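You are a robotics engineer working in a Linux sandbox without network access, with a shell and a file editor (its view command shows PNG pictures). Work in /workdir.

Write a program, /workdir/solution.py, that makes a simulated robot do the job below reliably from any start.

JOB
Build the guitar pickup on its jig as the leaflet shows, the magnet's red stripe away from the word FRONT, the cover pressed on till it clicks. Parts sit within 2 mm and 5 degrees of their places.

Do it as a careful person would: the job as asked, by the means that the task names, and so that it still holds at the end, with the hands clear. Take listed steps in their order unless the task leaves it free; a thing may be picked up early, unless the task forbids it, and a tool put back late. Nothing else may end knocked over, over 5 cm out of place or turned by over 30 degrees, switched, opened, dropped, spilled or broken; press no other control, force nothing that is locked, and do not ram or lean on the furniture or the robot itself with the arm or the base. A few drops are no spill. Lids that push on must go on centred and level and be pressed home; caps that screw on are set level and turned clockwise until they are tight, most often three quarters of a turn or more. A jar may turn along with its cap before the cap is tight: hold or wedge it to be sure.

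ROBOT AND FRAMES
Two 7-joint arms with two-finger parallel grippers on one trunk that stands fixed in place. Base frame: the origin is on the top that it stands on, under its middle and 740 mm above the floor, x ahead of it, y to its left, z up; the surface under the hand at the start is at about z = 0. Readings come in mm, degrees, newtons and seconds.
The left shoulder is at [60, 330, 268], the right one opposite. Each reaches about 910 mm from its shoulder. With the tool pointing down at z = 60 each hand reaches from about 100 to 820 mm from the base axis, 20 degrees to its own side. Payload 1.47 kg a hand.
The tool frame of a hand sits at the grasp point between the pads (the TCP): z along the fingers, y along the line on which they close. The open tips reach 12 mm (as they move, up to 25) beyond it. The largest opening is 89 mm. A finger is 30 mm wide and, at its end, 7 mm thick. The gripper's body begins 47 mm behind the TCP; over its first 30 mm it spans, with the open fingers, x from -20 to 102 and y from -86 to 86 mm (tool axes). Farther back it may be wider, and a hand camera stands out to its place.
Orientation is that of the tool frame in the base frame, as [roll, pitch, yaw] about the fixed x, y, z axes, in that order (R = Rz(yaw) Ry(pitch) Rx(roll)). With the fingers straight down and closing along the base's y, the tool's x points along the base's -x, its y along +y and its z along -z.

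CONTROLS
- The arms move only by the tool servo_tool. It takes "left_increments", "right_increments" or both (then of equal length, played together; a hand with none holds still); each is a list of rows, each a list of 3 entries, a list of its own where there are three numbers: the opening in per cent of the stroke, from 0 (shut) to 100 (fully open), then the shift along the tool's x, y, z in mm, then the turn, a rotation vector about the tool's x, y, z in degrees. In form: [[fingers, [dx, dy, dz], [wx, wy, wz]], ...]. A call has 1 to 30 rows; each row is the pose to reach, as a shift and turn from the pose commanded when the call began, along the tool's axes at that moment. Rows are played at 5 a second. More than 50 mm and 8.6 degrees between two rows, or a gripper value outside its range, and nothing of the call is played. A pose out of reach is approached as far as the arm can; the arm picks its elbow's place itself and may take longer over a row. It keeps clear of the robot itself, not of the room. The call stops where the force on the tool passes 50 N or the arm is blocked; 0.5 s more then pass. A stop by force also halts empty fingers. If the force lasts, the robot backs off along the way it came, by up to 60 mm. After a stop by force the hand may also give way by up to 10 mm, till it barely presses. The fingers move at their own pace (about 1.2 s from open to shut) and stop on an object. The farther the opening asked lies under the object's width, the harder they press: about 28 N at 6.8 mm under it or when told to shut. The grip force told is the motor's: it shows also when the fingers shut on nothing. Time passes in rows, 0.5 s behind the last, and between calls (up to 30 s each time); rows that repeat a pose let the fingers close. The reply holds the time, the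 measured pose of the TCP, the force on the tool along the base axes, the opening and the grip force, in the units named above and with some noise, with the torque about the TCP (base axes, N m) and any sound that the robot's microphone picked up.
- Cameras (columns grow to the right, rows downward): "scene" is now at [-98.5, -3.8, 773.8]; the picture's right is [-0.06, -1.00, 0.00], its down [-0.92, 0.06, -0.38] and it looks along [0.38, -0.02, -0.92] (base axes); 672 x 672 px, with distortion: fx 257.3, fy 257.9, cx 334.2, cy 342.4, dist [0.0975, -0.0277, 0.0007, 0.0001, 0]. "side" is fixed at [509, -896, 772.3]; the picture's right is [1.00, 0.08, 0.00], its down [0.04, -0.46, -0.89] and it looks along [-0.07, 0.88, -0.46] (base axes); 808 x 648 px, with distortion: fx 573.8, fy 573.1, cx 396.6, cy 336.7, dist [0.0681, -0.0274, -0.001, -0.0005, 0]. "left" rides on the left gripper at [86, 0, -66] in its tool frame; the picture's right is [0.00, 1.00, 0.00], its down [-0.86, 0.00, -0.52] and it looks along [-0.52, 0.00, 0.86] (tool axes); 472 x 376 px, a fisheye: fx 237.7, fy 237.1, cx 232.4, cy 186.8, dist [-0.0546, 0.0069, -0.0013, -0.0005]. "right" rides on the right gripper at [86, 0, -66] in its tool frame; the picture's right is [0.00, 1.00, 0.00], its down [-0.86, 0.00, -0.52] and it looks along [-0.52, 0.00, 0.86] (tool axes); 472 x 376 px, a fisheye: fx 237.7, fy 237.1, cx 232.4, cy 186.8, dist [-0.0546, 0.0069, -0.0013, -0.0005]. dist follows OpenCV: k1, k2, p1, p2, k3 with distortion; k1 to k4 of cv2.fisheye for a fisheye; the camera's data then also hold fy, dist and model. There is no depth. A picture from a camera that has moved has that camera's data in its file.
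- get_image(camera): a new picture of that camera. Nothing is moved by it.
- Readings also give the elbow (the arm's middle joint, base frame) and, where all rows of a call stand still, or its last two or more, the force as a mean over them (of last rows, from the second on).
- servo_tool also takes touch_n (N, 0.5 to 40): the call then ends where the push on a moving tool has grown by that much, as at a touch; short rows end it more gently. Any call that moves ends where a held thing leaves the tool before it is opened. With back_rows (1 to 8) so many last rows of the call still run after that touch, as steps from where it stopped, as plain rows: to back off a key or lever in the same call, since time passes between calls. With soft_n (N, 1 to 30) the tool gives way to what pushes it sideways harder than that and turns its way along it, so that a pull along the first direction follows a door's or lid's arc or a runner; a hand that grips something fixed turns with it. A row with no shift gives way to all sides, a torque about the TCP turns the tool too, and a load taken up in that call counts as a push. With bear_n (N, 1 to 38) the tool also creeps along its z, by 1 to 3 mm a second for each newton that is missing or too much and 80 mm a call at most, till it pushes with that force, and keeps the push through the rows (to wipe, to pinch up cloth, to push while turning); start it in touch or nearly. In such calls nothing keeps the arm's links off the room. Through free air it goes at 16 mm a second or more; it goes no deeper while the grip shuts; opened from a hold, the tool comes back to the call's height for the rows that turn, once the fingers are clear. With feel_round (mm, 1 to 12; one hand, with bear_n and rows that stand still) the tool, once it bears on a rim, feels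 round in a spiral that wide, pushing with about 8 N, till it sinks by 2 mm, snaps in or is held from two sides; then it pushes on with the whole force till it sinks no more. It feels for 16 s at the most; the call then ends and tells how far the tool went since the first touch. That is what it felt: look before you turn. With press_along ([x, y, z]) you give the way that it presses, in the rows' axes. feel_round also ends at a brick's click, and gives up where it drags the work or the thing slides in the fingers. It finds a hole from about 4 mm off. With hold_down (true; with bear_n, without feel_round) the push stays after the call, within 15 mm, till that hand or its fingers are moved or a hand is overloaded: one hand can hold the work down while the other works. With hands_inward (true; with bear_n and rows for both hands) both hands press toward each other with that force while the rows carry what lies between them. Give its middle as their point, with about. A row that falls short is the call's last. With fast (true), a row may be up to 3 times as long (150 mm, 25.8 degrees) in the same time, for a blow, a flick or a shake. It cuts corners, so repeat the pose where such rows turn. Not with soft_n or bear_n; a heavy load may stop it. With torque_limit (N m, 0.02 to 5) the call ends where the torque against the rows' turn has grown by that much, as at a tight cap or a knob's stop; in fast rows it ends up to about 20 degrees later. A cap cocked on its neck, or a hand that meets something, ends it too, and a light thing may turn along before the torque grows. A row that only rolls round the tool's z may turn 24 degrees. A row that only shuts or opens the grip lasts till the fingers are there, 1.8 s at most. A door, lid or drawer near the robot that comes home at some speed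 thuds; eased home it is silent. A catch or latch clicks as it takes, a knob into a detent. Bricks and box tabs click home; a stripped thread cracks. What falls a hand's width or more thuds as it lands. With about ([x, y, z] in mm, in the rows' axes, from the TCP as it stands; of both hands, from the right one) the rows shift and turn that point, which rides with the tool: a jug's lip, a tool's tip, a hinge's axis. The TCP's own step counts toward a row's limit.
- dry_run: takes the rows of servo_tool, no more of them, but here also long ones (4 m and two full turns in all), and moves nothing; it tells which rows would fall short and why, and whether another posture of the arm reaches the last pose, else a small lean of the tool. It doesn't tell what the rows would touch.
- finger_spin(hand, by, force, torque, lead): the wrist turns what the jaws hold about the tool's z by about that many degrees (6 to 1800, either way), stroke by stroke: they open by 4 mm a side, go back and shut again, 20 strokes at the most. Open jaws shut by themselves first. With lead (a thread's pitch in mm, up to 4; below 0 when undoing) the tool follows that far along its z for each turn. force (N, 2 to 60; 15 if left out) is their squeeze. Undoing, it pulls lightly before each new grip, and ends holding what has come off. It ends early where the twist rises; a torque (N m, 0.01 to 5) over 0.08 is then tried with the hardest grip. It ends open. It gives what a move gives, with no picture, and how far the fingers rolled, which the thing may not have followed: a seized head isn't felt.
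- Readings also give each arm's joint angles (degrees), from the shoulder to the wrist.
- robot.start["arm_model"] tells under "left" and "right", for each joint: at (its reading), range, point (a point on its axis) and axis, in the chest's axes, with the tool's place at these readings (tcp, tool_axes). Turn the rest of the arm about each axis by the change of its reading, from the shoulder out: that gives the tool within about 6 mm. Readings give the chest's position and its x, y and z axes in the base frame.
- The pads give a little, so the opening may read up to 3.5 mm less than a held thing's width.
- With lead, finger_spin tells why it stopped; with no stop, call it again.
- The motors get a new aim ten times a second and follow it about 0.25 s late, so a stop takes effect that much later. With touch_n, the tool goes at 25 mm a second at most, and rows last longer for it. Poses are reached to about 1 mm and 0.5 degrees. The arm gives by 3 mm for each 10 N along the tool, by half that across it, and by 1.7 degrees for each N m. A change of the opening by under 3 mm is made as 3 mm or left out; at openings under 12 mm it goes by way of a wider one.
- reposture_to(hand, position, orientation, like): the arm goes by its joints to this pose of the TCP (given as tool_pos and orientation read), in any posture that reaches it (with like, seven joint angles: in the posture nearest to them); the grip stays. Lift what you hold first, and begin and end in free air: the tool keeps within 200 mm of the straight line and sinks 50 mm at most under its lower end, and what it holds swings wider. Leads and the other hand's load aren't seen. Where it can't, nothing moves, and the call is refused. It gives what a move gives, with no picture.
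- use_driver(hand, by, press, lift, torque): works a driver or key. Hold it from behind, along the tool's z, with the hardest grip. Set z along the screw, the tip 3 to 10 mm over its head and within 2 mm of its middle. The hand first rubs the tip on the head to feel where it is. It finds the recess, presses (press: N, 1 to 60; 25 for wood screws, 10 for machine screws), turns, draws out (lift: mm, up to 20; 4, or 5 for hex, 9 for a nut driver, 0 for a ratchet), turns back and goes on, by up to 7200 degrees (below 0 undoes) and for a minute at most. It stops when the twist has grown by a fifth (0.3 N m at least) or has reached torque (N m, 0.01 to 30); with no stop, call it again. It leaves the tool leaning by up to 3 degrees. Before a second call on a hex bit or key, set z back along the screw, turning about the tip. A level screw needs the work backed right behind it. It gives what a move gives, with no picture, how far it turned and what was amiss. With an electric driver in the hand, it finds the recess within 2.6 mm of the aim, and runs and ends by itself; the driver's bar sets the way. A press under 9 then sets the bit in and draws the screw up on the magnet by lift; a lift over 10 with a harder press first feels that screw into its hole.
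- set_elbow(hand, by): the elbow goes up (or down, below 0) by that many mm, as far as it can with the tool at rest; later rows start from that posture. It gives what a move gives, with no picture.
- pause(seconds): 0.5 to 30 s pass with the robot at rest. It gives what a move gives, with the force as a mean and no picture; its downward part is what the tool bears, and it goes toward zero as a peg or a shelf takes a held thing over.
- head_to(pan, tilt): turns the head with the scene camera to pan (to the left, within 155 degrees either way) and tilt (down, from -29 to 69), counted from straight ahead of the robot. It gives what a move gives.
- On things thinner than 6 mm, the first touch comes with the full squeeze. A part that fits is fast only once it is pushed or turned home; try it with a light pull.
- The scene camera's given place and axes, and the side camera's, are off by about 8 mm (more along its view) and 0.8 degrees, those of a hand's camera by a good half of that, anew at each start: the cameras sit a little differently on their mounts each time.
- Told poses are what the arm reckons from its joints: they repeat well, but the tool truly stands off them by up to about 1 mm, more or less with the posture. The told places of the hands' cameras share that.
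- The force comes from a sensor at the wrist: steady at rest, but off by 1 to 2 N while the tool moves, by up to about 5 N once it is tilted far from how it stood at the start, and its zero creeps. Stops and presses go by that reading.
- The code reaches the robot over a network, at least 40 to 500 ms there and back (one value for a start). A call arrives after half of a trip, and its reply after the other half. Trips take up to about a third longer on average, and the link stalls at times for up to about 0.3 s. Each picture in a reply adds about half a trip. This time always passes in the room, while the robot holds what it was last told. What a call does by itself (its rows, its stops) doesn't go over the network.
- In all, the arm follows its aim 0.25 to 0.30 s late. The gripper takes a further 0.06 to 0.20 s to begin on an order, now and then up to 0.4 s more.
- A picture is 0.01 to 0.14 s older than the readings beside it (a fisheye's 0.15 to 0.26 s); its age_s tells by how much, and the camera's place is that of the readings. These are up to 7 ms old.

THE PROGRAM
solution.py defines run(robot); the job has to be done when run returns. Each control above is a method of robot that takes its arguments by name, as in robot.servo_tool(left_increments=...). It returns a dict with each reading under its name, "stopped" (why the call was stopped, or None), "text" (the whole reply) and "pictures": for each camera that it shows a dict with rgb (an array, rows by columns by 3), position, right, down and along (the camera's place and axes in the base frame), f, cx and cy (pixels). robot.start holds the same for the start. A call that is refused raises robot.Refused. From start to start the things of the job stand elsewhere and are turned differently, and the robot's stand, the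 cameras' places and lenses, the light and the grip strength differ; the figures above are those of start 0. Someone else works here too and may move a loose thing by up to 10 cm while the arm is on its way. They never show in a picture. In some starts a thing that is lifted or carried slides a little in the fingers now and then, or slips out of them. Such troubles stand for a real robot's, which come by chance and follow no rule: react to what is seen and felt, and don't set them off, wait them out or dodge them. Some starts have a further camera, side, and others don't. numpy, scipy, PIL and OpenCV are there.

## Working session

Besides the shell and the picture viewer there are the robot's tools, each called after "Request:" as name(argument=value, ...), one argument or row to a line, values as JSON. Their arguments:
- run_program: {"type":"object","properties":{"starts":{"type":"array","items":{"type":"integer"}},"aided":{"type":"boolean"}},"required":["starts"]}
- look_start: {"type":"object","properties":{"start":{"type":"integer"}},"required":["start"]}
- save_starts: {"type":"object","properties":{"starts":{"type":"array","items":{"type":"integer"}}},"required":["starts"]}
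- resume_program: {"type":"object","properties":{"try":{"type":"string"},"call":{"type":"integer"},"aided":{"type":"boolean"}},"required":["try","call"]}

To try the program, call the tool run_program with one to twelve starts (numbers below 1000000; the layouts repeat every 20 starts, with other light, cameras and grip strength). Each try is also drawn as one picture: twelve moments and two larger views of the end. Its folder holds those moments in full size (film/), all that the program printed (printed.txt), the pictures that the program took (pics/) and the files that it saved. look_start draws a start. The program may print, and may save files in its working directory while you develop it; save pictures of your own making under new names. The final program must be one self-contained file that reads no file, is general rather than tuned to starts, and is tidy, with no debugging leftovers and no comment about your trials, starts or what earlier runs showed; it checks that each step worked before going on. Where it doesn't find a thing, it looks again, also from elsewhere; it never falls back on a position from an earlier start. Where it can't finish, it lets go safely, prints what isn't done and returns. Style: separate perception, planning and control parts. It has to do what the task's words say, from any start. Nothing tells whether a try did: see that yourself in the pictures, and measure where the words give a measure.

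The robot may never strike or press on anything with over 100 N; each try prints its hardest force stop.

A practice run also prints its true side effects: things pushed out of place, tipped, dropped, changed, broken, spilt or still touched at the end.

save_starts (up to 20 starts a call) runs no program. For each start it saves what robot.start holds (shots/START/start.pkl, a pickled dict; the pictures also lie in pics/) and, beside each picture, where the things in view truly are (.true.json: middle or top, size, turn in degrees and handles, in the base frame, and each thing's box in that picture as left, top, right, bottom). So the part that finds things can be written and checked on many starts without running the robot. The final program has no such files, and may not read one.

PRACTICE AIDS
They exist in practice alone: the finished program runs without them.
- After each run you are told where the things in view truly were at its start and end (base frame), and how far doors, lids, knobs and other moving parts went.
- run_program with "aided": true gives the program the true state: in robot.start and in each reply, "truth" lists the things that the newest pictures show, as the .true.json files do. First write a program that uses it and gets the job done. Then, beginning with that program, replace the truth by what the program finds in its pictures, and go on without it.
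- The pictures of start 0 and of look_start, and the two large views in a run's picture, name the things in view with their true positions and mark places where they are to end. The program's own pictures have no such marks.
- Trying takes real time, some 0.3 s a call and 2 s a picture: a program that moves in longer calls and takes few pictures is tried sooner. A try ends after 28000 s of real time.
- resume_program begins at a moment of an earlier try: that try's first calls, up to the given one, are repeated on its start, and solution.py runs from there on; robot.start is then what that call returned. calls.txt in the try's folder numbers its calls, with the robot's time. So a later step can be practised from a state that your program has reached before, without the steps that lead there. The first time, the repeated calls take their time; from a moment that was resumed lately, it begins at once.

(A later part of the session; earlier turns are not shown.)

Request:
run_program(
  starts=[111,117,200,201,202,203,204,205,206,207,208,209],
  aided=true,
)

```text
start 111: the program ran to its end; ended at 630 s after 370 calls; force stops 0; side effects: none; picture: runs/042_start111/film.png
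truly, at the start (base frame, mm): pickup baseplate middle [188.0, 73.0, 16.0], turned -127.0 degrees; bar magnet middle [340.0, 130.0, 20.0], turned 90.0 degrees; black coil bobbin middle [451.0, 34.0, 6.0], turned -158.0 degrees; cream coil bobbin middle [157.0, 215.0, 6.0], turned -89.0 degrees; pickup cover middle [293.0, -150.0, 19.0], turned -90.0 degrees; guitar pickup leaflet middle [596.0, 22.0, 133.0], turned -91.0 degrees; pickup jig middle [295.0, -10.0, 22.0], turned -90.0 degrees; pickup work board middle [295.0, -10.0, 9.0], turned -90.0 degrees; blue pedal lead middle [314.0, 453.0, 4.0]; blue patch plug middle [205.0, 432.0, 7.0], turned -90.0 degrees; blue patch plug middle [205.0, 474.0, 7.0], turned -90.0 degrees; red pedal lead middle [314.0, 537.0, 4.0]; red patch plug middle [205.0, 516.0, 7.0], turned -90.0 degrees; drum pad set volume knob middle [811.0, -270.0, 84.0], turned to 0.0 degrees (shut 0.0, open 270.0); yellow pedal lead middle [314.0, -473.0, 4.0]
truly, at the end (base frame, mm): pickup baseplate middle [295.0, -10.0, 38.0], turned -90.0 degrees; bar magnet middle [296.0, -11.0, 39.0], turned -90.0 degrees; black coil bobbin middle [287.0, -10.0, 47.0], turned 90.0 degrees; cream coil bobbin middle [303.0, -11.0, 47.0], turned -90.0 degrees; pickup cover middle [295.0, -10.0, 45.0], turned -90.0 degrees; blue pedal lead middle [314.0, 453.0, 4.0]; yellow pedal lead middle [314.0, -473.0, 4.0]; blue patch plug middle [205.0, 432.0, 7.0], turned -90.0 degrees; yellow patch plug middle [205.0, -452.0, 7.0], turned -90.0 degrees; blue patch plug middle [205.0, 474.0, 7.0], turned -90.0 degrees; yellow patch plug middle [205.0, -494.0, 7.0], turned -90.0 degrees; red pedal lead middle [314.0, 537.0, 4.0]; red patch plug middle [205.0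, 516.0, 7.0], turned -90.0 degrees; green patch plug middle [205.0, -536.0, 7.0], turned -90.0 degrees; green pedal lead middle [314.0, -557.0, 4.0]; red patch plug middle [205.0, 558.0, 7.0], turned -90.0 degrees
truly, parts that move: drum pad set volume knob turns from 0 (shut) to 270 (open) degrees: 0 at the start, 0 to 0 on the way, 0 at the end
The pickup is built, and its cover has clicked.

start 117: the program ran to its end; ended at 509 s after 361 calls; force stops 0; side effects: none; picture: runs/042_start117/film.png
truly, at the start (base frame, mm): pickup baseplate middle [270.0, 139.0, 20.0], turned 179.0 degrees; bar magnet middle [340.0, 180.0, 20.0], turned 90.0 degrees; black coil bobbin middle [421.0, -154.0, 11.0], turned 45.0 degrees; cream coil bobbin middle [200.0, 72.0, 15.0], turned -169.0 degrees; pickup cover middle [293.0, -100.0, 19.0], turned -90.0 degrees; guitar pickup leaflet middle [580.0, 98.0, 133.0], turned -89.0 degrees; pickup jig middle [295.0, 40.0, 22.0], turned -90.0 degrees; pickup work board middle [295.0, 40.0, 9.0], turned -90.0 degrees; yellow pedal lead middle [314.0, -423.0, 4.0]; yellow patch plug middle [205.0, -402.0, 7.0], turned -90.0 degrees; drum pad set volume knob middle [811.0, -220.0, 84.0], turned to 0.0 degrees (shut 0.0, open 270.0); yellow patch plug middle [205.0, -444.0, 7.0], turned -90.0 degrees; green pedal lead middle [314.0, -507.0, 4.0]
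truly, at the end (base frame, mm): pickup baseplate middle [295.0, 40.0, 38.0], turned -90.0 degrees; bar magnet middle [295.0, 40.0, 39.0], turned -90.0 degrees; black coil bobbin middle [287.0, 40.0, 47.0], turned -90.0 degrees; cream coil bobbin middle [303.0, 40.0, 47.0], turned 90.0 degrees; pickup cover middle [295.0, 40.0, 45.0], turned -90.0 degrees; yellow pedal lead middle [314.0, -423.0, 4.0]; yellow patch plug middle [205.0, -402.0, 7.0], turned -90.0 degrees; yellow patch plug middle [205.0, -444.0, 7.0], turned -90.0 degrees; blue pedal lead middle [314.0, 503.0, 4.0]; green pedal lead middle [314.0, -507.0, 4.0]; blue patch plug middle [205.0, 482.0, 7.0], turned -90.0 degrees; green patch plug middle [205.0, -486.0, 7.0], turned -90.0 degrees; blue patch plug middle [205.0, 524.0, 7.0], turned -90.0 degrees; green patch plug middle [205.0, -528.0, 7.0], turned -90.0 degrees; red patch plug middle [205.0, 566.0, 7.0], turned -90.0 degrees; red pedal lead middle [314.0, 587.0, 4.0]
truly, parts that move: drum pad set volume knob turns from 0 (shut) to 270 (open) degrees: 0 at the start, 0 to 0 on the way, 0 at the end
The pickup is built, and its cover has clicked.

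start 200: the program ran to its end; ended at 571 s after 381 calls; force stops 0; side effects: none; picture: runs/042_start200/film.png
truly, at the start (base frame, mm): pickup baseplate middle [106.0, 44.0, 16.0], turned -9.0 degrees; bar magnet middle [290.0, 180.0, 20.0], turned 90.0 degrees; black coil bobbin middle [393.0, -1.0, 6.0], turned -63.0 degrees; cream coil bobbin middle [122.0, -39.0, 10.0], turned 69.0 degrees; pickup cover middle [259.0, -136.0, 19.0], turned 103.0 degrees; guitar pickup leaflet middle [544.0, -56.0, 133.0], turned -87.0 degrees; pickup jig middle [245.0, 40.0, 22.0], turned -90.0 degrees; pickup work board middle [245.0, 40.0, 9.0], turned -90.0 degrees; blue pedal lead middle [264.0, 503.0, 4.0]; blue patch plug middle [155.0, 482.0, 7.0], turned -90.0 degrees; yellow pedal lead middle [264.0, -423.0, 4.0]
truly, at the end (base frame, mm): pickup baseplate middle [245.0, 40.0, 38.0], turned -90.0 degrees; bar magnet middle [245.0, 40.0, 39.0], turned -89.0 degrees; black coil bobbin middle [237.0, 40.0, 47.0], turned 91.0 degrees; cream coil bobbin middle [253.0, 40.0, 47.0], turned -89.0 degrees; pickup cover middle [245.0, 40.0, 45.0], turned 91.0 degrees; yellow pedal lead middle [264.0, -423.0, 4.0]; blue pedal lead middle [264.0, 503.0, 4.0]; green pedal lead middle [264.0, -507.0, 4.0]; yellow patch plug middle [155.0, -402.0, 7.0], turned -90.0 degrees; yellow patch plug middle [155.0, -444.0, 7.0], turned -90.0 degrees; blue patch plug middle [155.0, 482.0, 7.0], turned -90.0 degrees; green patch plug middle [155.0, -486.0, 7.0], turned -90.0 degrees; blue patch plug middle [155.0, 524.0, 7.0], turned -90.0 degrees; green patch plug middle [155.0, -528.0, 7.0], turned -90.0 degrees; red pedal lead middle [264.0, 587.0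, 4.0]; red patch plug middle [155.0, 566.0, 7.0], turned -90.0 degrees
truly, parts that move: drum pad set volume knob turns from 0 (shut) to 270 (open) degrees: 0 at the start, 0 to 0 on the way, 0 at the end
The pickup is built, and its cover has clicked.

start 201: the program ran to its end; ended at 506 s after 301 calls; force stops 0; side effects: none; picture: runs/042_start201/film.png
truly, at the start (base frame, mm): pickup baseplate middle [192.0, 174.0, 16.0], turned 98.0 degrees; bar magnet middle [340.0, 130.0, 20.0], turned 90.0 degrees; black coil bobbin middle [403.0, -154.0, 15.0], turned -109.0 degrees; cream coil bobbin middle [200.0, -123.0, 15.0], turned 101.0 degrees; pickup cover middle [311.0, -155.0, 19.0], turned 93.0 degrees; guitar pickup leaflet middle [581.0, 59.0, 133.0], turned -85.0 degrees; pickup jig middle [295.0, -10.0, 22.0], turned -90.0 degrees; pickup work board middle [295.0, -10.0, 9.0], turned -90.0 degrees; yellow pedal lead middle [314.0, -473.0, 4.0]; yellow patch plug middle [205.0, -452.0, 7.0], turned -90.0 degrees
truly, at the end (base frame, mm): pickup baseplate middle [295.0, -10.0, 38.0], turned 90.0 degrees; bar magnet middle [295.0, -10.0, 39.0], turned -90.0 degrees; black coil bobbin middle [287.0, -10.0, 47.0], turned -90.0 degrees; cream coil bobbin middle [303.0, -11.0, 47.0], turned -90.0 degrees; pickup cover middle [295.0, -10.0, 45.0], turned 90.0 degrees; blue pedal lead middle [314.0, 453.0, 4.0]; yellow pedal lead middle [314.0, -473.0, 4.0]; blue patch plug middle [205.0, 432.0, 7.0], turned -90.0 degrees; blue patch plug middle [205.0, 474.0, 7.0], turned -90.0 degrees; yellow patch plug middle [205.0, -452.0, 7.0], turned -90.0 degrees; yellow patch plug middle [205.0, -494.0, 7.0], turned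 -90.0 degrees; red pedal lead middle [314.0, 537.0, 4.0]; red patch plug middle [205.0, 516.0, 7.0], turned -90.0 degrees; green patch plug middle [205.0, -536.0, 7.0], turned -90.0 degrees; green pedal lead middle [314.0, -557.0, 4.0]; red patch plug middle [205.0, 558.0, 7.0], turned -90.0 degrees
The pickup is built, and its cover has clicked.

start 202: the program ran to its end; ended at 684 s after 547 calls; force stops 0; side effects: none; picture: runs/042_start202/film.png
truly, at the start (base frame, mm): pickup baseplate middle [113.0, 228.0, 11.0], turned -84.0 degrees; bar magnet middle [290.0, 180.0, 20.0], turned 90.0 degrees; black coil bobbin middle [404.0, 150.0, 6.0], turned 42.0 degrees; cream coil bobbin middle [156.0, -131.0, 15.0], turned 21.0 degrees; pickup cover middle [243.0, -132.0, 19.0], turned -56.0 degrees; guitar pickup leaflet middle [548.0, 63.0, 133.0], turned -89.0 degrees; pickup jig middle [245.0, 40.0, 22.0], turned -90.0 degrees; pickup work board middle [245.0, 40.0, 9.0], turned -90.0 degrees; drum pad set volume knob middle [761.0, -220.0, 84.0], turned to 0.0 degrees (shut 0.0, open 270.0); blue pedal lead middle [264.0, 503.0, 4.0]; blue patch plug middle [155.0, 482.0, 7.0], turned -90.0 degrees; yellow pedal lead middle [264.0, -423.0, 4.0]
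truly, at the end (base frame, mm): pickup baseplate middle [245.0, 40.0, 38.0], turned -90.0 degrees; bar magnet middle [245.0, 40.0, 39.0], turned -89.0 degrees; black coil bobbin middle [237.0, 40.0, 47.0], turned 90.0 degrees; cream coil bobbin middle [253.0, 40.0, 47.0], turned 90.0 degrees; pickup cover middle [245.0, 40.0, 45.0], turned -90.0 degrees; yellow pedal lead middle [264.0, -423.0, 4.0]; green pedal lead middle [264.0, -507.0, 4.0]; blue pedal lead middle [264.0, 503.0, 4.0]; yellow patch plug middle [155.0, -402.0, 7.0], turned -90.0 degrees; yellow patch plug middle [155.0, -444.0, 7.0], turned -90.0 degrees; green patch plug middle [155.0, -486.0, 7.0], turned -90.0 degrees; blue patch plug middle [155.0, 482.0, 7.0], turned -90.0 degrees; green patch plug middle [155.0, -528.0, 7.0], turned -90.0 degrees; blue patch plug middle [155.0, 524.0, 7.0], turned -90.0 degrees; red pedal lead middle [264.0, 587.0, 4.0]; red patch plug middle [155.0, 566.0, 7.0], turned -90.0 degrees
truly, parts that move: drum pad set volume knob turns from 0 (shut) to 270 (open) degrees: 0 at the start, 0 to 0 on the way, 0 at the end
The pickup is built, and its cover has clicked.

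start 203: the program ran to its end; ended at 617 s after 404 calls; force stops 0; side effects: none; picture: runs/042_start203/film.png
truly, at the start (base frame, mm): pickup baseplate middle [189.0, 96.0, 16.0], turned -2.0 degrees; bar magnet middle [340.0, 230.0, 20.0], turned 90.0 degrees; black coil bobbin middle [378.0, 230.0, 15.0], turned 110.0 degrees; cream coil bobbin middle [259.0, -127.0, 12.0], turned 23.0 degrees; pickup cover middle [297.0, -28.0, 19.0], turned 45.0 degrees; guitar pickup leaflet middle [576.0, 51.0, 133.0], turned -81.0 degrees; pickup jig middle [295.0, 90.0, 22.0], turned -90.0 degrees; pickup work board middle [295.0, 90.0, 9.0], turned -90.0 degrees
truly, at the end (base frame, mm): pickup baseplate middle [295.0, 90.0, 38.0], turned -90.0 degrees; bar magnet middle [295.0, 90.0, 39.0], turned -90.0 degrees; black coil bobbin middle [287.0, 90.0, 47.0], turned 90.0 degrees; cream coil bobbin middle [303.0, 90.0, 47.0], turned -90.0 degrees; pickup cover middle [295.0, 90.0, 45.0], turned -90.0 degrees; green pedal lead middle [314.0, -457.0, 4.0]; yellow pedal lead middle [314.0, -373.0, 4.0]; green patch plug middle [205.0, -436.0, 7.0], turned -90.0 degrees; yellow patch plug middle [205.0, -394.0, 7.0], turned -90.0 degrees; green patch plug middle [205.0, -478.0, 7.0], turned -90.0 degrees; yellow patch plug middle [205.0, -352.0, 7.0], turned -90.0 degrees; blue patch plug middle [205.0, 532.0, 7.0], turned -90.0 degrees; blue pedal lead middle [314.0, 553.0, 4.0]; blue patch plug middle [205.0, 574.0, 7.0], turned -90.0 degrees; red patch plug middle [205.0, 616.0, 7.0], turned -90.0 degrees; red pedal lead middle [314.0, 637.0, 4.0]
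Trying again: the cream bobbin does not go in.
The pickup is built, and its cover has clicked.

start 204: the program ran to its end; ended at 440 s after 295 calls; force stops 0; side effects: none; picture: runs/042_start204/film.png
truly, at the start (base frame, mm): pickup baseplate middle [206.0, 66.0, 20.0], turned -121.0 degrees; bar magnet middle [340.0, 130.0, 20.0], turned 90.0 degrees; black coil bobbin middle [456.0, -22.0, 6.0], turned 4.0 degrees; cream coil bobbin middle [208.0, -78.0, 15.0], turned -134.0 degrees; pickup cover middle [293.0, -150.0, 19.0], turned -90.0 degrees; guitar pickup leaflet middle [610.0, -11.0, 133.0], turned -92.0 degrees; pickup jig middle [295.0, -10.0, 22.0], turned -90.0 degrees; pickup work board middle [295.0, -10.0, 9.0], turned -90.0 degrees; yellow pedal lead middle [314.0, -473.0, 4.0]; yellow patch plug middle [205.0, -452.0, 7.0], turned -90.0 degrees; drum pad set volume knob middle [811.0, -270.0, 84.0], turned to 0.0 degrees (shut 0.0, open 270.0); blue pedal lead middle [314.0, 453.0, 4.0]; blue patch plug middle [205.0, 432.0, 7.0], turned -90.0 degrees; yellow patch plug middle [205.0, -494.0, 7.0], turned -90.0 degrees
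truly, at the end (base frame, mm): pickup baseplate middle [295.0, -10.0, 38.0], turned -90.0 degrees; bar magnet middle [295.0, -10.0, 39.0], turned -90.0 degrees; black coil bobbin middle [287.0, -10.0, 47.0], turned 90.0 degrees; cream coil bobbin middle [303.0, -11.0, 47.0], turned -90.0 degrees; pickup cover middle [295.0, -10.0, 45.0], turned -90.0 degrees; blue pedal lead middle [314.0, 453.0, 4.0]; yellow pedal lead middle [314.0, -473.0, 4.0]; blue patch plug middle [205.0, 432.0, 7.0], turned -90.0 degrees; yellow patch plug middle [205.0, -452.0, 7.0], turned -90.0 degrees; blue patch plug middle [205.0, 474.0, 7.0], turned -90.0 degrees; yellow patch plug middle [205.0, -494.0, 7.0], turned -90.0 degrees; red patch plug middle [205.0, 516.0, 7.0], turned -90.0 degrees; red pedal lead middle [314.0, 537.0, 4.0]; green patch plug middle [205.0, -536.0, 7.0], turned -90.0 degrees; green pedal lead middle [314.0, -557.0, 4.0]; red patch plug middle [205.0, 558.0, 7.0], turned -90.0 degrees
truly, parts that move: drum pad set volume knob turns from 0 (shut) to 270 (open) degrees: 0 at the start, 0 to 0 on the way, 0 at the end
The pickup is built, and its cover has clicked.

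start 205: the program ran to its end; ended at 557 s after 326 calls; force stops 0; side effects: none; picture: runs/042_start205/film.png
truly, at the start (base frame, mm): pickup baseplate middle [232.0, 161.0, 20.0], turned -127.0 degrees; bar magnet middle [340.0, 130.0, 20.0], turned 90.0 degrees; black coil bobbin middle [433.0, -100.0, 6.0], turned -63.0 degrees; cream coil bobbin middle [158.0, 103.0, 6.0], turned -64.0 degrees; pickup cover middle [312.0, -210.0, 19.0], turned 146.0 degrees; guitar pickup leaflet middle [592.0, -20.0, 133.0], turned -94.0 degrees; pickup jig middle [295.0, -10.0, 22.0], turned -90.0 degrees; pickup work board middle [295.0, -10.0, 9.0], turned -90.0 degrees; blue pedal lead middle [314.0, 453.0, 4.0]; blue patch plug middle [205.0, 432.0, 7.0], turned -90.0 degrees
truly, at the end (base frame, mm): pickup baseplate middle [295.0, -10.0, 38.0], turned -90.0 degrees; bar magnet middle [295.0, -10.0, 39.0], turned -90.0 degrees; black coil bobbin middle [287.0, -10.0, 47.0], turned 90.0 degrees; cream coil bobbin middle [303.0, -10.0, 47.0], turned 91.0 degrees; pickup cover middle [295.0, -10.0, 45.0], turned 91.0 degrees; blue pedal lead middle [314.0, 453.0, 4.0]; yellow pedal lead middle [314.0, -473.0, 4.0]; blue patch plug middle [205.0, 432.0, 7.0], turned -90.0 degrees; yellow patch plug middle [205.0, -452.0, 7.0], turned -90.0 degrees; blue patch plug middle [205.0, 474.0, 7.0], turned -90.0 degrees; yellow patch plug middle [205.0, -494.0, 7.0], turned -90.0 degrees; red patch plug middle [205.0, 516.0, 7.0], turned -90.0 degrees; red pedal lead middle [314.0, 537.0, 4.0]; green patch plug middle [205.0, -536.0, 7.0], turned -90.0 degrees; green pedal lead middle [314.0, -557.0, 4.0]; red patch plug middle [205.0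, 558.0, 7.0], turned -90.0 degrees
truly, parts that move: drum pad set volume knob turns from 0 (shut) to 270 (open) degrees: 0 at the start, 0 to 0 on the way, 0 at the end
The pickup is built, and its cover has clicked.

start 206: the program ran to its end; ended at 478 s after 318 calls; force stops 0; side effects: none; picture: runs/042_start206/film.png
truly, at the start (base frame, mm): pickup baseplate middle [257.0, 217.0, 20.0], turned 145.0 degrees; bar magnet middle [340.0, 180.0, 20.0], turned 90.0 degrees; black coil bobbin middle [445.0, 166.0, 6.0], turned 53.0 degrees; cream coil bobbin middle [170.0, -75.0, 11.0], turned -147.0 degrees; pickup cover middle [281.0, -130.0, 19.0], turned -29.0 degrees; guitar pickup leaflet middle [607.0, -13.0, 133.0], turned -88.0 degrees; pickup jig middle [295.0, 40.0, 22.0], turned -90.0 degrees; pickup work board middle [295.0, 40.0, 9.0], turned -90.0 degrees; blue pedal lead middle [314.0, 503.0, 4.0]; blue patch plug middle [205.0, 482.0, 7.0], turned -90.0 degrees; yellow pedal lead middle [314.0, -423.0, 4.0]; blue patch plug middle [205.0, 524.0, 7.0], turned -90.0 degrees
truly, at the end (base frame, mm): pickup baseplate middle [295.0, 40.0, 38.0], turned 90.0 degrees; bar magnet middle [294.0, 40.0, 39.0], turned -90.0 degrees; black coil bobbin middle [287.0, 40.0, 47.0], turned 90.0 degrees; cream coil bobbin middle [303.0, 40.0, 47.0], turned -90.0 degrees; pickup cover middle [295.0, 40.0, 45.0], turned -90.0 degrees; yellow pedal lead middle [314.0, -423.0, 4.0]; yellow patch plug middle [205.0, -402.0, 7.0], turned -90.0 degrees; yellow patch plug middle [205.0, -444.0, 7.0], turned -90.0 degrees; blue pedal lead middle [314.0, 503.0, 4.0]; green pedal lead middle [314.0, -507.0, 4.0]; blue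 patch plug middle [205.0, 482.0, 7.0], turned -90.0 degrees; green patch plug middle [205.0, -486.0, 7.0], turned -90.0 degrees; blue patch plug middle [205.0, 524.0, 7.0], turned -90.0 degrees; green patch plug middle [205.0, -528.0, 7.0], turned -90.0 degrees; red patch plug middle [205.0, 566.0, 7.0], turned -90.0 degrees; red pedal lead middle [314.0, 587.0, 4.0]
The pickup is built, and its cover has clicked.

start 207: the program ran to its end; ended at 412 s after 295 calls; force stops 0; side effects: none; picture: runs/042_start207/film.png
truly, at the start (base frame, mm): pickup baseplate middle [209.0, 136.0, 20.0], turned 104.0 degrees; bar magnet middle [340.0, 130.0, 20.0], turned 90.0 degrees; black coil bobbin middle [387.0, -185.0, 15.0], turned -89.0 degrees; cream coil bobbin middle [189.0, -51.0, 15.0], turned -92.0 degrees; pickup cover middle [293.0, -150.0, 19.0], turned -90.0 degrees; guitar pickup leaflet middle [563.0, -102.0, 133.0], turned -100.0 degrees; pickup jig middle [295.0, -10.0, 22.0], turned -90.0 degrees; pickup work board middle [295.0, -10.0, 9.0], turned -90.0 degrees; yellow pedal lead middle [314.0, -473.0, 4.0]; yellow patch plug middle [205.0, -452.0, 7.0], turned -90.0 degrees
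truly, at the end (base frame, mm): pickup baseplate middle [295.0, -10.0, 38.0], turned 90.0 degrees; bar magnet middle [295.0, -9.0, 39.0], turned -90.0 degrees; black coil bobbin middle [287.0, -10.0, 47.0], turned -90.0 degrees; cream coil bobbin middle [303.0, -10.0, 47.0], turned -90.0 degrees; pickup cover middle [295.0, -10.0, 45.0], turned -91.0 degrees; blue pedal lead middle [314.0, 453.0, 4.0]; yellow pedal lead middle [314.0, -473.0, 4.0]; yellow patch plug middle [205.0, -452.0, 7.0], turned -90.0 degrees; blue patch plug middle [205.0, 432.0, 7.0], turned -90.0 degrees; blue patch plug middle [205.0, 474.0, 7.0], turned -90.0 degrees; yellow patch plug middle [205.0, -494.0, 7.0], turned -90.0 degrees; red pedal lead middle [314.0, 537.0, 4.0]; red patch plug middle [205.0, 516.0, 7.0], turned -90.0 degrees; green patch plug middle [205.0, -536.0, 7.0], turned -90.0 degrees; green pedal lead middle [314.0, -557.0, 4.0]; red patch plug middle [205.0, 558.0, 7.0], turned -90.0 degrees
The pickup is built, and its cover has clicked.

start 208: the program ran to its end; ended at 546 s after 376 calls; force stops 0; side effects: none; picture: runs/042_start208/film.png
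truly, at the start (base frame, mm): pickup baseplate middle [181.0, -17.0, 16.0], turned -3.0 degrees; bar magnet middle [340.0, 130.0, 20.0], turned 90.0 degrees; black coil bobbin middle [445.0, 88.0, 6.0], turned -130.0 degrees; cream coil bobbin middle [166.0, -97.0, 7.0], turned 81.0 degrees; pickup cover middle [293.0, -150.0, 19.0], turned -90.0 degrees; guitar pickup leaflet middle [608.0, 5.0, 133.0], turned -89.0 degrees; pickup jig middle [295.0, -10.0, 22.0], turned -90.0 degrees; pickup work board middle [295.0, -10.0, 9.0], turned -90.0 degrees; yellow pedal lead middle [314.0, -473.0, 4.0]; blue pedal lead middle [314.0, 453.0, 4.0]; yellow patch plug middle [205.0, -452.0, 7.0], turned -90.0 degrees; drum pad set volume knob middle [811.0, -270.0, 84.0], turned to 0.0 degrees (shut 0.0, open 270.0)
truly, at the end (base frame, mm): pickup baseplate middle [295.0, -10.0, 38.0], turned -90.0 degrees; bar magnet middle [294.0, -10.0, 39.0], turned -90.0 degrees; black coil bobbin middle [287.0, -10.0, 47.0], turned -90.0 degrees; cream coil bobbin middle [303.0, -10.0, 47.0], turned 90.0 degrees; pickup cover middle [295.0, -10.0, 45.0], turned -90.0 degrees; blue pedal lead middle [314.0, 453.0, 4.0]; yellow pedal lead middle [314.0, -473.0, 4.0]; yellow patch plug middle [205.0, -452.0, 7.0], turned -90.0 degrees; blue patch plug middle [205.0, 432.0, 7.0], turned -90.0 degrees; blue patch plug middle [205.0, 474.0, 7.0], turned -90.0 degrees; yellow patch plug middle [205.0, -494.0, 7.0], turned -90.0 degrees; red pedal lead middle [314.0, 537.0, 4.0]; red patch plug middle [205.0, 516.0, 7.0], turned -90.0 degrees; green patch plug middle [205.0, -536.0, 7.0], turned -90.0 degrees; green pedal lead middle [314.0, -557.0, 4.0]; red patch plug middle [205.0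, 558.0, 7.0], turned -90.0 degrees
truly, parts that move: drum pad set volume knob turns from 0 (shut) to 270 (open) degrees: 0 at the start, 0 to 0 on the way, 0 at the end
The pickup is built, and its cover has clicked.

start 209: the program ran to its end; ended at 654 s after 422 calls; force stops 0; side effects: none; picture: runs/042_start209/film.png
truly, at the start (base frame, mm): pickup baseplate middle [156.0, 56.0, 16.0], turned -129.0 degrees; bar magnet middle [340.0, 230.0, 20.0], turned 90.0 degrees; black coil bobbin middle [438.0, 0.0, 6.0], turned -96.0 degrees; cream coil bobbin middle [313.0, -136.0, 6.0], turned 24.0 degrees; pickup cover middle [283.0, -37.0, 19.0], turned 16.0 degrees; guitar pickup leaflet middle [586.0, 68.0, 133.0], turned -93.0 degrees; pickup jig middle [295.0, 90.0, 22.0], turned -90.0 degrees; pickup work board middle [295.0, 90.0, 9.0], turned -90.0 degrees; yellow pedal lead middle [314.0, -373.0, 4.0]; yellow patch plug middle [205.0, -352.0, 7.0], turned -90.0 degrees; yellow patch plug middle [205.0, -394.0, 7.0], turned -90.0 degrees; green pedal lead middle [314.0, -457.0, 4.0]
truly, at the end (base frame, mm): pickup baseplate middle [295.0, 90.0, 38.0], turned 90.0 degrees; bar magnet middle [295.0, 90.0, 39.0], turned -90.0 degrees; black coil bobbin middle [288.0, 90.0, 47.0], turned 90.0 degrees; cream coil bobbin middle [303.0, 90.0, 47.0], turned 90.0 degrees; pickup cover middle [295.0, 90.0, 45.0], turned 90.0 degrees; green pedal lead middle [314.0, -457.0, 4.0]; yellow pedal lead middle [314.0, -373.0, 4.0]; green patch plug middle [205.0, -436.0, 7.0], turned -90.0 degrees; yellow patch plug middle [205.0, -394.0, 7.0], turned -90.0 degrees; green patch plug middle [205.0, -478.0, 7.0], turned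 -90.0 degrees; yellow patch plug middle [205.0, -352.0, 7.0], turned -90.0 degrees; blue patch plug middle [205.0, 532.0, 7.0], turned -90.0 degrees; blue pedal lead middle [314.0, 553.0, 4.0]; blue patch plug middle [205.0, 574.0, 7.0], turned -90.0 degrees; red patch plug middle [205.0, 616.0, 7.0], turned -90.0 degrees; red pedal lead middle [314.0, 637.0, 4.0]
truly, parts that move: drum pad set volume knob turns from 0 (shut) to 270 (open) degrees: 0 at the start, 0 to 0 on the way, 0 at the end
Trying again: the left hand did not get through (stopped in row 9 (left hand): the held thing left the tool; the commanded pose is now the measured one).
Trying again: the black bobbin did not come up.
Trying again: the cover did not come up.
The pickup is built, and its cover has clicked.
```

```bash
cd /workdir/dev; ls; wc -l p*.py; python sm.py 042 2>&1 | tail -60
```

```text
ba.py
build.sh
c109.pkl
c20.pkl
c_a.txt
cal.pkl
cal4.pkl
cal4b.pkl
cases18.pkl
cl.py
colours.pkl
cov.py
cov_baseplate.pkl
cov_black.pkl
cov_cover.pkl
cov_cream.pkl
cov_magnet.pkl
cov_magnet_old.pkl
d1.py
d2.py
d3.py
d4.py
d5.py
d6.py
d7.py
d_a.txt
drops.py
drops_baseplate.pkl
drops_black.pkl
drops_cover.pkl
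drops_cream.pkl
drops_magnet.pkl
e1.py
e2.py
e3.py
e4.py
e5.py
e6.py
e7.py
e8.py
e9.py
final_v1.py
final_v2.py
fk.py
lg.py
lib.py
lib0.py
m1.py
m2.py
m3.py
m4.py
mkres.py
mont.py
old2
old3
old4
p1_geometry.py
p2_models.py
p3_vision.py
p3b_search.py
p4_planning.py
p5_control.py
poses.pkl
q1.py
q2.py
rb.py
ref0.pkl
ref1.pkl
rows13.pkl
s1.py
s10.py
s11.py
s12.py
s13.py
s14.py
s15.py
s16.py
s17.py
s18.py
s19.py
s2.py
s20.py
s21.py
s22.py
s23.py
s24.py
s25.py
s26.py
s27.py
s3.py
s4.py
s5.py
s6.py
s7.py
s8.py
s9.py
sm.py
sx.py
t1.py
t10.py
t11.py
t12.py
t13.py
t14.py
t15.py
t16.py
t17.py
t18.py
t19.py
t2.py
t20.py
t21.py
t22.py
t3.py
t4.py
t5.py
t6.py
t7.py
t8.py
t9.py
tw0.pkl
tw1.pkl
u1.py
u10.py
u11.py
u12.py
u13.py
u2.py
u3.py
u4.py
u5.py
u6.py
u7.py
u7a.txt
u7b.txt
u8.py
u8a.txt
u8b.txt
u9.py
vis.py
x_hand.py
  194 p1_geometry.py
  205 p2_models.py
  190 p3_vision.py
  475 p3b_search.py
  293 p4_planning.py
  506 p5_control.py
 1863 total
    [174 391s] find black bobbin [451.33 33.86 5.15]
    [237 553s] lower True [ 0.38 0.57 -10.1 0.02 0.36 -0.14] [ 1.1 -0.1 3.3] 57.6
042_start117 OK l:bas* r:bas l:mag r:bla r:cre r:cov mag [ 0.56  0.61 -0.17] dry 0 bear 1 [360 639s] END t 509.1
    [170 471s] lower True [ 0.14 -0.03 -6.8 0. 0.04 -0.07] [-1.3 2.2 5.5] 10.8
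    [204 514s] follow True 36 [ -4.6 0.2 27. -178.7 0.5 -89.3] unbound [ -4.4 0.1 27. -179.2 0.5 -89.4] side [ -4.6 0.2 27. -178.9 0.5 -89.5] 0.81 true [290.0, 40.0, 60.0] y-90.0 t1 was [-3.700e+00 -7.000
    [210 518s] lower True [-0.09 -0.35 -8.77 -0.13 -0.01 0. ] [-0.4 -1. 5.4] 57.5
    [218 523s] lower True [ 0.01 -0.2 -8.75 -0.12 -0.01 -0.08] [ 0. -2. 8.] 57.5
    [270 572s] lower True [ 0.06 -0.7 -9.79 0.04 -0.12 -0.17] [-0.4 -0.9 4.3] 57.5
    [351 633s] play right stopped stopped in row 5 (right hand): the held thing left the tool; the commanded pose is now the measured one heard None [ 295.4 39.5 85.5 -179.9 0. 89. ] [-0.1 0. 0. ]
042_start200 OK l:bas* r:bas l:mag l:bla l:cre* l:cre l:cov mag [ 0.5   0.25 -1.22] dry 0 bear 1 [381 656s] END t 570.5
    [166 352s] follow True 29 [ -0.6 0.2 27.9 179.7 -0.3 -0. ] unbound [ -0.5 0.2 27.8 179.7 -0.1 -0.1] side [ -0.6 0.2 27.9 179.7 -0.3 -0. ] 0.97 true [245.0, 40.0, 56.0] y-90.0 t0 was [-4.000e-01 1.000e
    [209 431s] follow True 36 [ -0.4 0.2 26.4 -178.5 -0.5 89.7] unbound [ -0.4 0.2 26.4 -177.8 -0.5 89.7] side [ -0.4 0.2 26.4 -178.2 -0.5 89.7] 0.87 true [238.0, 40.0, 59.0] y91.0 t3 was [ 0.3 -0. 24.5 1
    [215 435s] lower True [ 0.02 0.28 -8.95 -0.17 -0. -0.05] [-0.3 2.1 7. ] 57.6
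042_start201 OK r:bas r:mag r:bla l:cre l:cov mag [0.48 0.03 0.94] dry 0 bear 2 [301 558s] END t 505.7
042_start202 OK r:bas* r:bas l:mag l:bla l:cre l:cov mag [ 0.2   0.21 -0.22] dry 203 bear 1 [546 678s] END t 684.1
    [68 246s] measure baseplate False [14, 15] [112.7 227.8 -0.2 -0.3 0.4 -83.9] [0.82, 0.02] true [51.0, 194.0, 11.0] y-111.0 t0
    [68 246s] find baseplate [112.74 227.73 9.8 ]
    [537 671s] play left stopped stopped in row 5 (left hand): the held thing left the tool; the commanded pose is now the measured one heard None [ 244.8 40.4 83.9 -179.9 0.3 -89.3] [ 0.7 -0.1 0.1]
042_start203 OK r:bas l:mag l:bla l:cre l:cre l:cov mag [0.64 0.4  0.2 ] dry 0 bear 1 [404 656s] END t 616.9
    [140 323s] lower True [ 0.52 -0.48 -7.21 -0.1 -0.06 -0.14] [-2.6 1.6 6. ] 10.8
    [152 330s] lower True [ 0.53 -0.4 -7.1 0. -0.06 -0.07] [-2.2 3.2 7.1] 10.8
    [230 479s] lower True [ -1.11 -0.94 -13.31 -0.13 -0.13 0.39] [-0.2 0.5 3.5] 57.6
    [232 482s] follow True 41 [ 8.3 0.1 28. -178.1 -0.2 90.4] unbound [ 8.8 0. 28.6 -172.7 -0.4 90.3] side [ 8.6 -0.1 28. -177.2 -0.2 90.3] 0.67 true [303.0, 91.0, 61.0] y-90.0 t8 was [ 7.600e+00 -0.000e+
    [237 486s] lower True [ -0.63 -0.37 -13.9 -0.06 -0.02 0.06] [0.2 1. 4.6] 57.6
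    [244 490s] lower True [ -1.19 -0.26 -13.8 -0.06 -0.02 -0.18] [0.2 0.6 3.9] 57.6
    [250 494s] lower True [ -0.86 -0.28 -13.82 -0.06 -0.02 -0.11] [0.1 0.1 2.6] 57.6
    [256 499s] lower True [ -1.22 -0.7 -13.72 0.03 -0.02 -0.29] [-0.3 0.7 3.6] 57.6
    [263 504s] lower True [ -0.85 -0.49 -13.73 0.05 0.07 0.23] [0.7 1.1 4.6] 57.6
    [270 508s] lower True [ -0.96 -0.05 -13.73 -0.06 0.07 -0.16] [-0.2 0.5 4.1] 57.6
    >>> Trying again: the cream bobbin does not go in.
    [395 651s] play left stopped stopped in row 5 (left hand): the held thing left the tool; the commanded pose is now the measured one heard None [ 295.1 90.6 86.4 -179.7 0. -89.1] [-0.4 -0.5 -0.7]
042_start204 OK l:bas l:mag l:bla l:cre l:cov mag [ 0.34  0.59 -0.1 ] dry 0 bear 2 [295 545s] END t 439.4
    [136 302s] lower True [ 0.54 -0.32 -6.7 0.3 -0.19 0.06] [0.3 0.2 6.1] 10.9
    [167 376s] follow True 32 [ -1.8 0.2 24.3 -178.1 -0.6 89.2] unbound [ -2.1 0.2 24.5 -179. -0.6 89.2] side [ -1.8 0.2 24.3 -178.4 -0.6 89.2] 0.91 true [286.0, -10.0, 59.0] y91.0 t2 was [ -0.4 0. 23.9 1
    [209 453s] follow True 39 [ -3. -0. 24.8 177.8 0.4 88. ] unbound [ -3.4 0. 25. 176.3 0.6 87.9] side [ -3. -0.1 24.8 177.4 0.4 88.2] 0.87 true [304.0, -11.0, 63.0] y-89.0 t2 was [ -5. 0. 24.7 179.6 -0.
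    [286 537s] play left stopped stopped in row 6 (left hand): the held thing left the tool; the commanded pose is now the measured one heard None [ 295.3 -8.2 85.2 -180. 0.2 -90.4] [ 0.3 0.5 -0.2]
042_start205 OK r:bas r:mag l:bla l:cre l:cov mag [-0.25 -0.24 -0.57] dry 5 bear 1 [323 614s] END t 557.3
    [137 306s] lower True [-0.32 -0.42 -6.79 -0.2 0.05 -0.15] [-1.9 -2.2 9.7] 10.8
    [197 444s] measure cream bobbin False [35, 36] [ 158.3 102.9 11.1 -173.8 0.2 116.4] [0.79, 0.05] true [136.0, 152.0, 6.0] y-64.0 t0
    [197 444s] find cream bobbin [157.8 102.64 5.8 ]
042_start206 OK r:bas l:mag l:bla l:cre l:cov mag [0.37 0.16 0.73] dry 0 bear 1 [317 607s] END t 477.9
    [140 303s] lower True [ 0.1 0.17 -7.1 0.1 -0.02 -0.17] [0.2 0.7 3.2] 10.7
    [155 340s] measure black bobbin False [28, 29] [ 445.5 166.2 0.2 -4.7 -0.1 -127.6] [0.63, 0.03] true [466.0, 99.0, 6.0] y54.0 t0
    [155 340s] find black bobbin [445.83 165.99 5.45]
    [184 452s] follow True 36 [ 3.3 0.2 23.5 179.1 0.3 -89.8] unbound [ 3.6 0.3 23.1 -179.9 0.3 -89.6] side [ 3.3 0.3 23.5 179.5 0.3 -89.6] 0.92 true [288.0, 40.0, 60.0] y90.0 t0 was [ 3.300e+00 -4.000e-0
042_start207 OK r:bas r:mag r:bla r:cre r:cov mag [-0.17 -0.1   0.85] dry 0 bear 1 [295 531s] END t 412.0
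042_start208 OK l:bas* l:bas l:mag l:bla l:cre* l:cre l:cov mag [ 0.7   0.44 -0.69] dry 0 bear 1 [376 698s] END t 545.6
    [65 309s] measure baseplate False [14, 15] [181.8 -16.4 5.2 0.1 6.9 177.1] [0.13, 0.11] true [126.0, -21.0, 11.0] y-2.0 t0
    [65 309s] find baseplate [180.59 -16.36 15.13]
    [215 534s] follow True 40 [ -0.3 0.6 24.6 179.3 -0.4 91.1] unbound [ -0.8 0.3 25.2 179.3 -0.7 91.4] side [ -0.2 0.4 24.6 179.3 -0.4 91.2] 0.9 true [286.0, -10.0, 60.0] y-90.0 t1 was [-2.000e-01 -3.000
042_start209 OK l:bas l:mag l:bla l:bla l:bla l:cre* l:cre l:cov l:cov mag [ 0.28 -0.23 -0.1 ] dry 0 bear 1 [422 718s] END t 653.5
    [81 267s] follow True 18 [ -6.3 -0.2 30.1 177.9 0.1 179.8] unbound [ -6.1 -0.3 29.9 177.6 -0. 179.9] side [ -6.3 -0.2 30.1 177.9 0.1 179.8] 0.88 true [296.0, 90.0, 52.0] y90.0 t2 was [ -6.2 0. 29. 179
    [123 311s] follow True 25 [ 0.4 0.2 27.5 179.9 -0.9 0.4] unbound [ 0.3 0.2 27.7 179.9 -0.9 0.4] side [ 0.4 0.2 27.5 179.9 -0.9 0.4] 0.94 true [295.0, 89.0, 55.0] y-89.0 t0 was [ 1.00e-01 1.00e-01 2.64
    [168 390s] play left stopped stopped in row 9 (left hand): the held thing left the tool; the commanded pose is now the measured one heard None [ 388.1 29.9 78.4 -180. 0.1 -124.7] [-0.3 -0.1 0.5]
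    >>> Trying again: the left hand did not get through (stopped in row 9 (left hand): the held thing left the tool; the commanded pose is now the measured one).
    [196 451s] play left stopped stopped in row 6 (left hand): the held thing left the tool; the commanded pose is now the measured one heard None [402.9 20.9 52.4 180. 0. 37.2] [-1.4 0.4 0.1]
    >>> Trying again: the black bobbin did not come up.
    [234 510s] lower True [ 0.54 0.24 -9.28 0.16 0.08 -0.29] [-1.1 0.9 3.5] 57.6
    [344 662s] play left stopped stopped in row 9 (left hand): the held thing left the tool; the commanded pose is now the measured one heard None [282.3 -36.7 69.7 179.8 -0.1 15.8] [-1.1 0.3 0.7]
    >>> Trying again: the cover did not come up.
```

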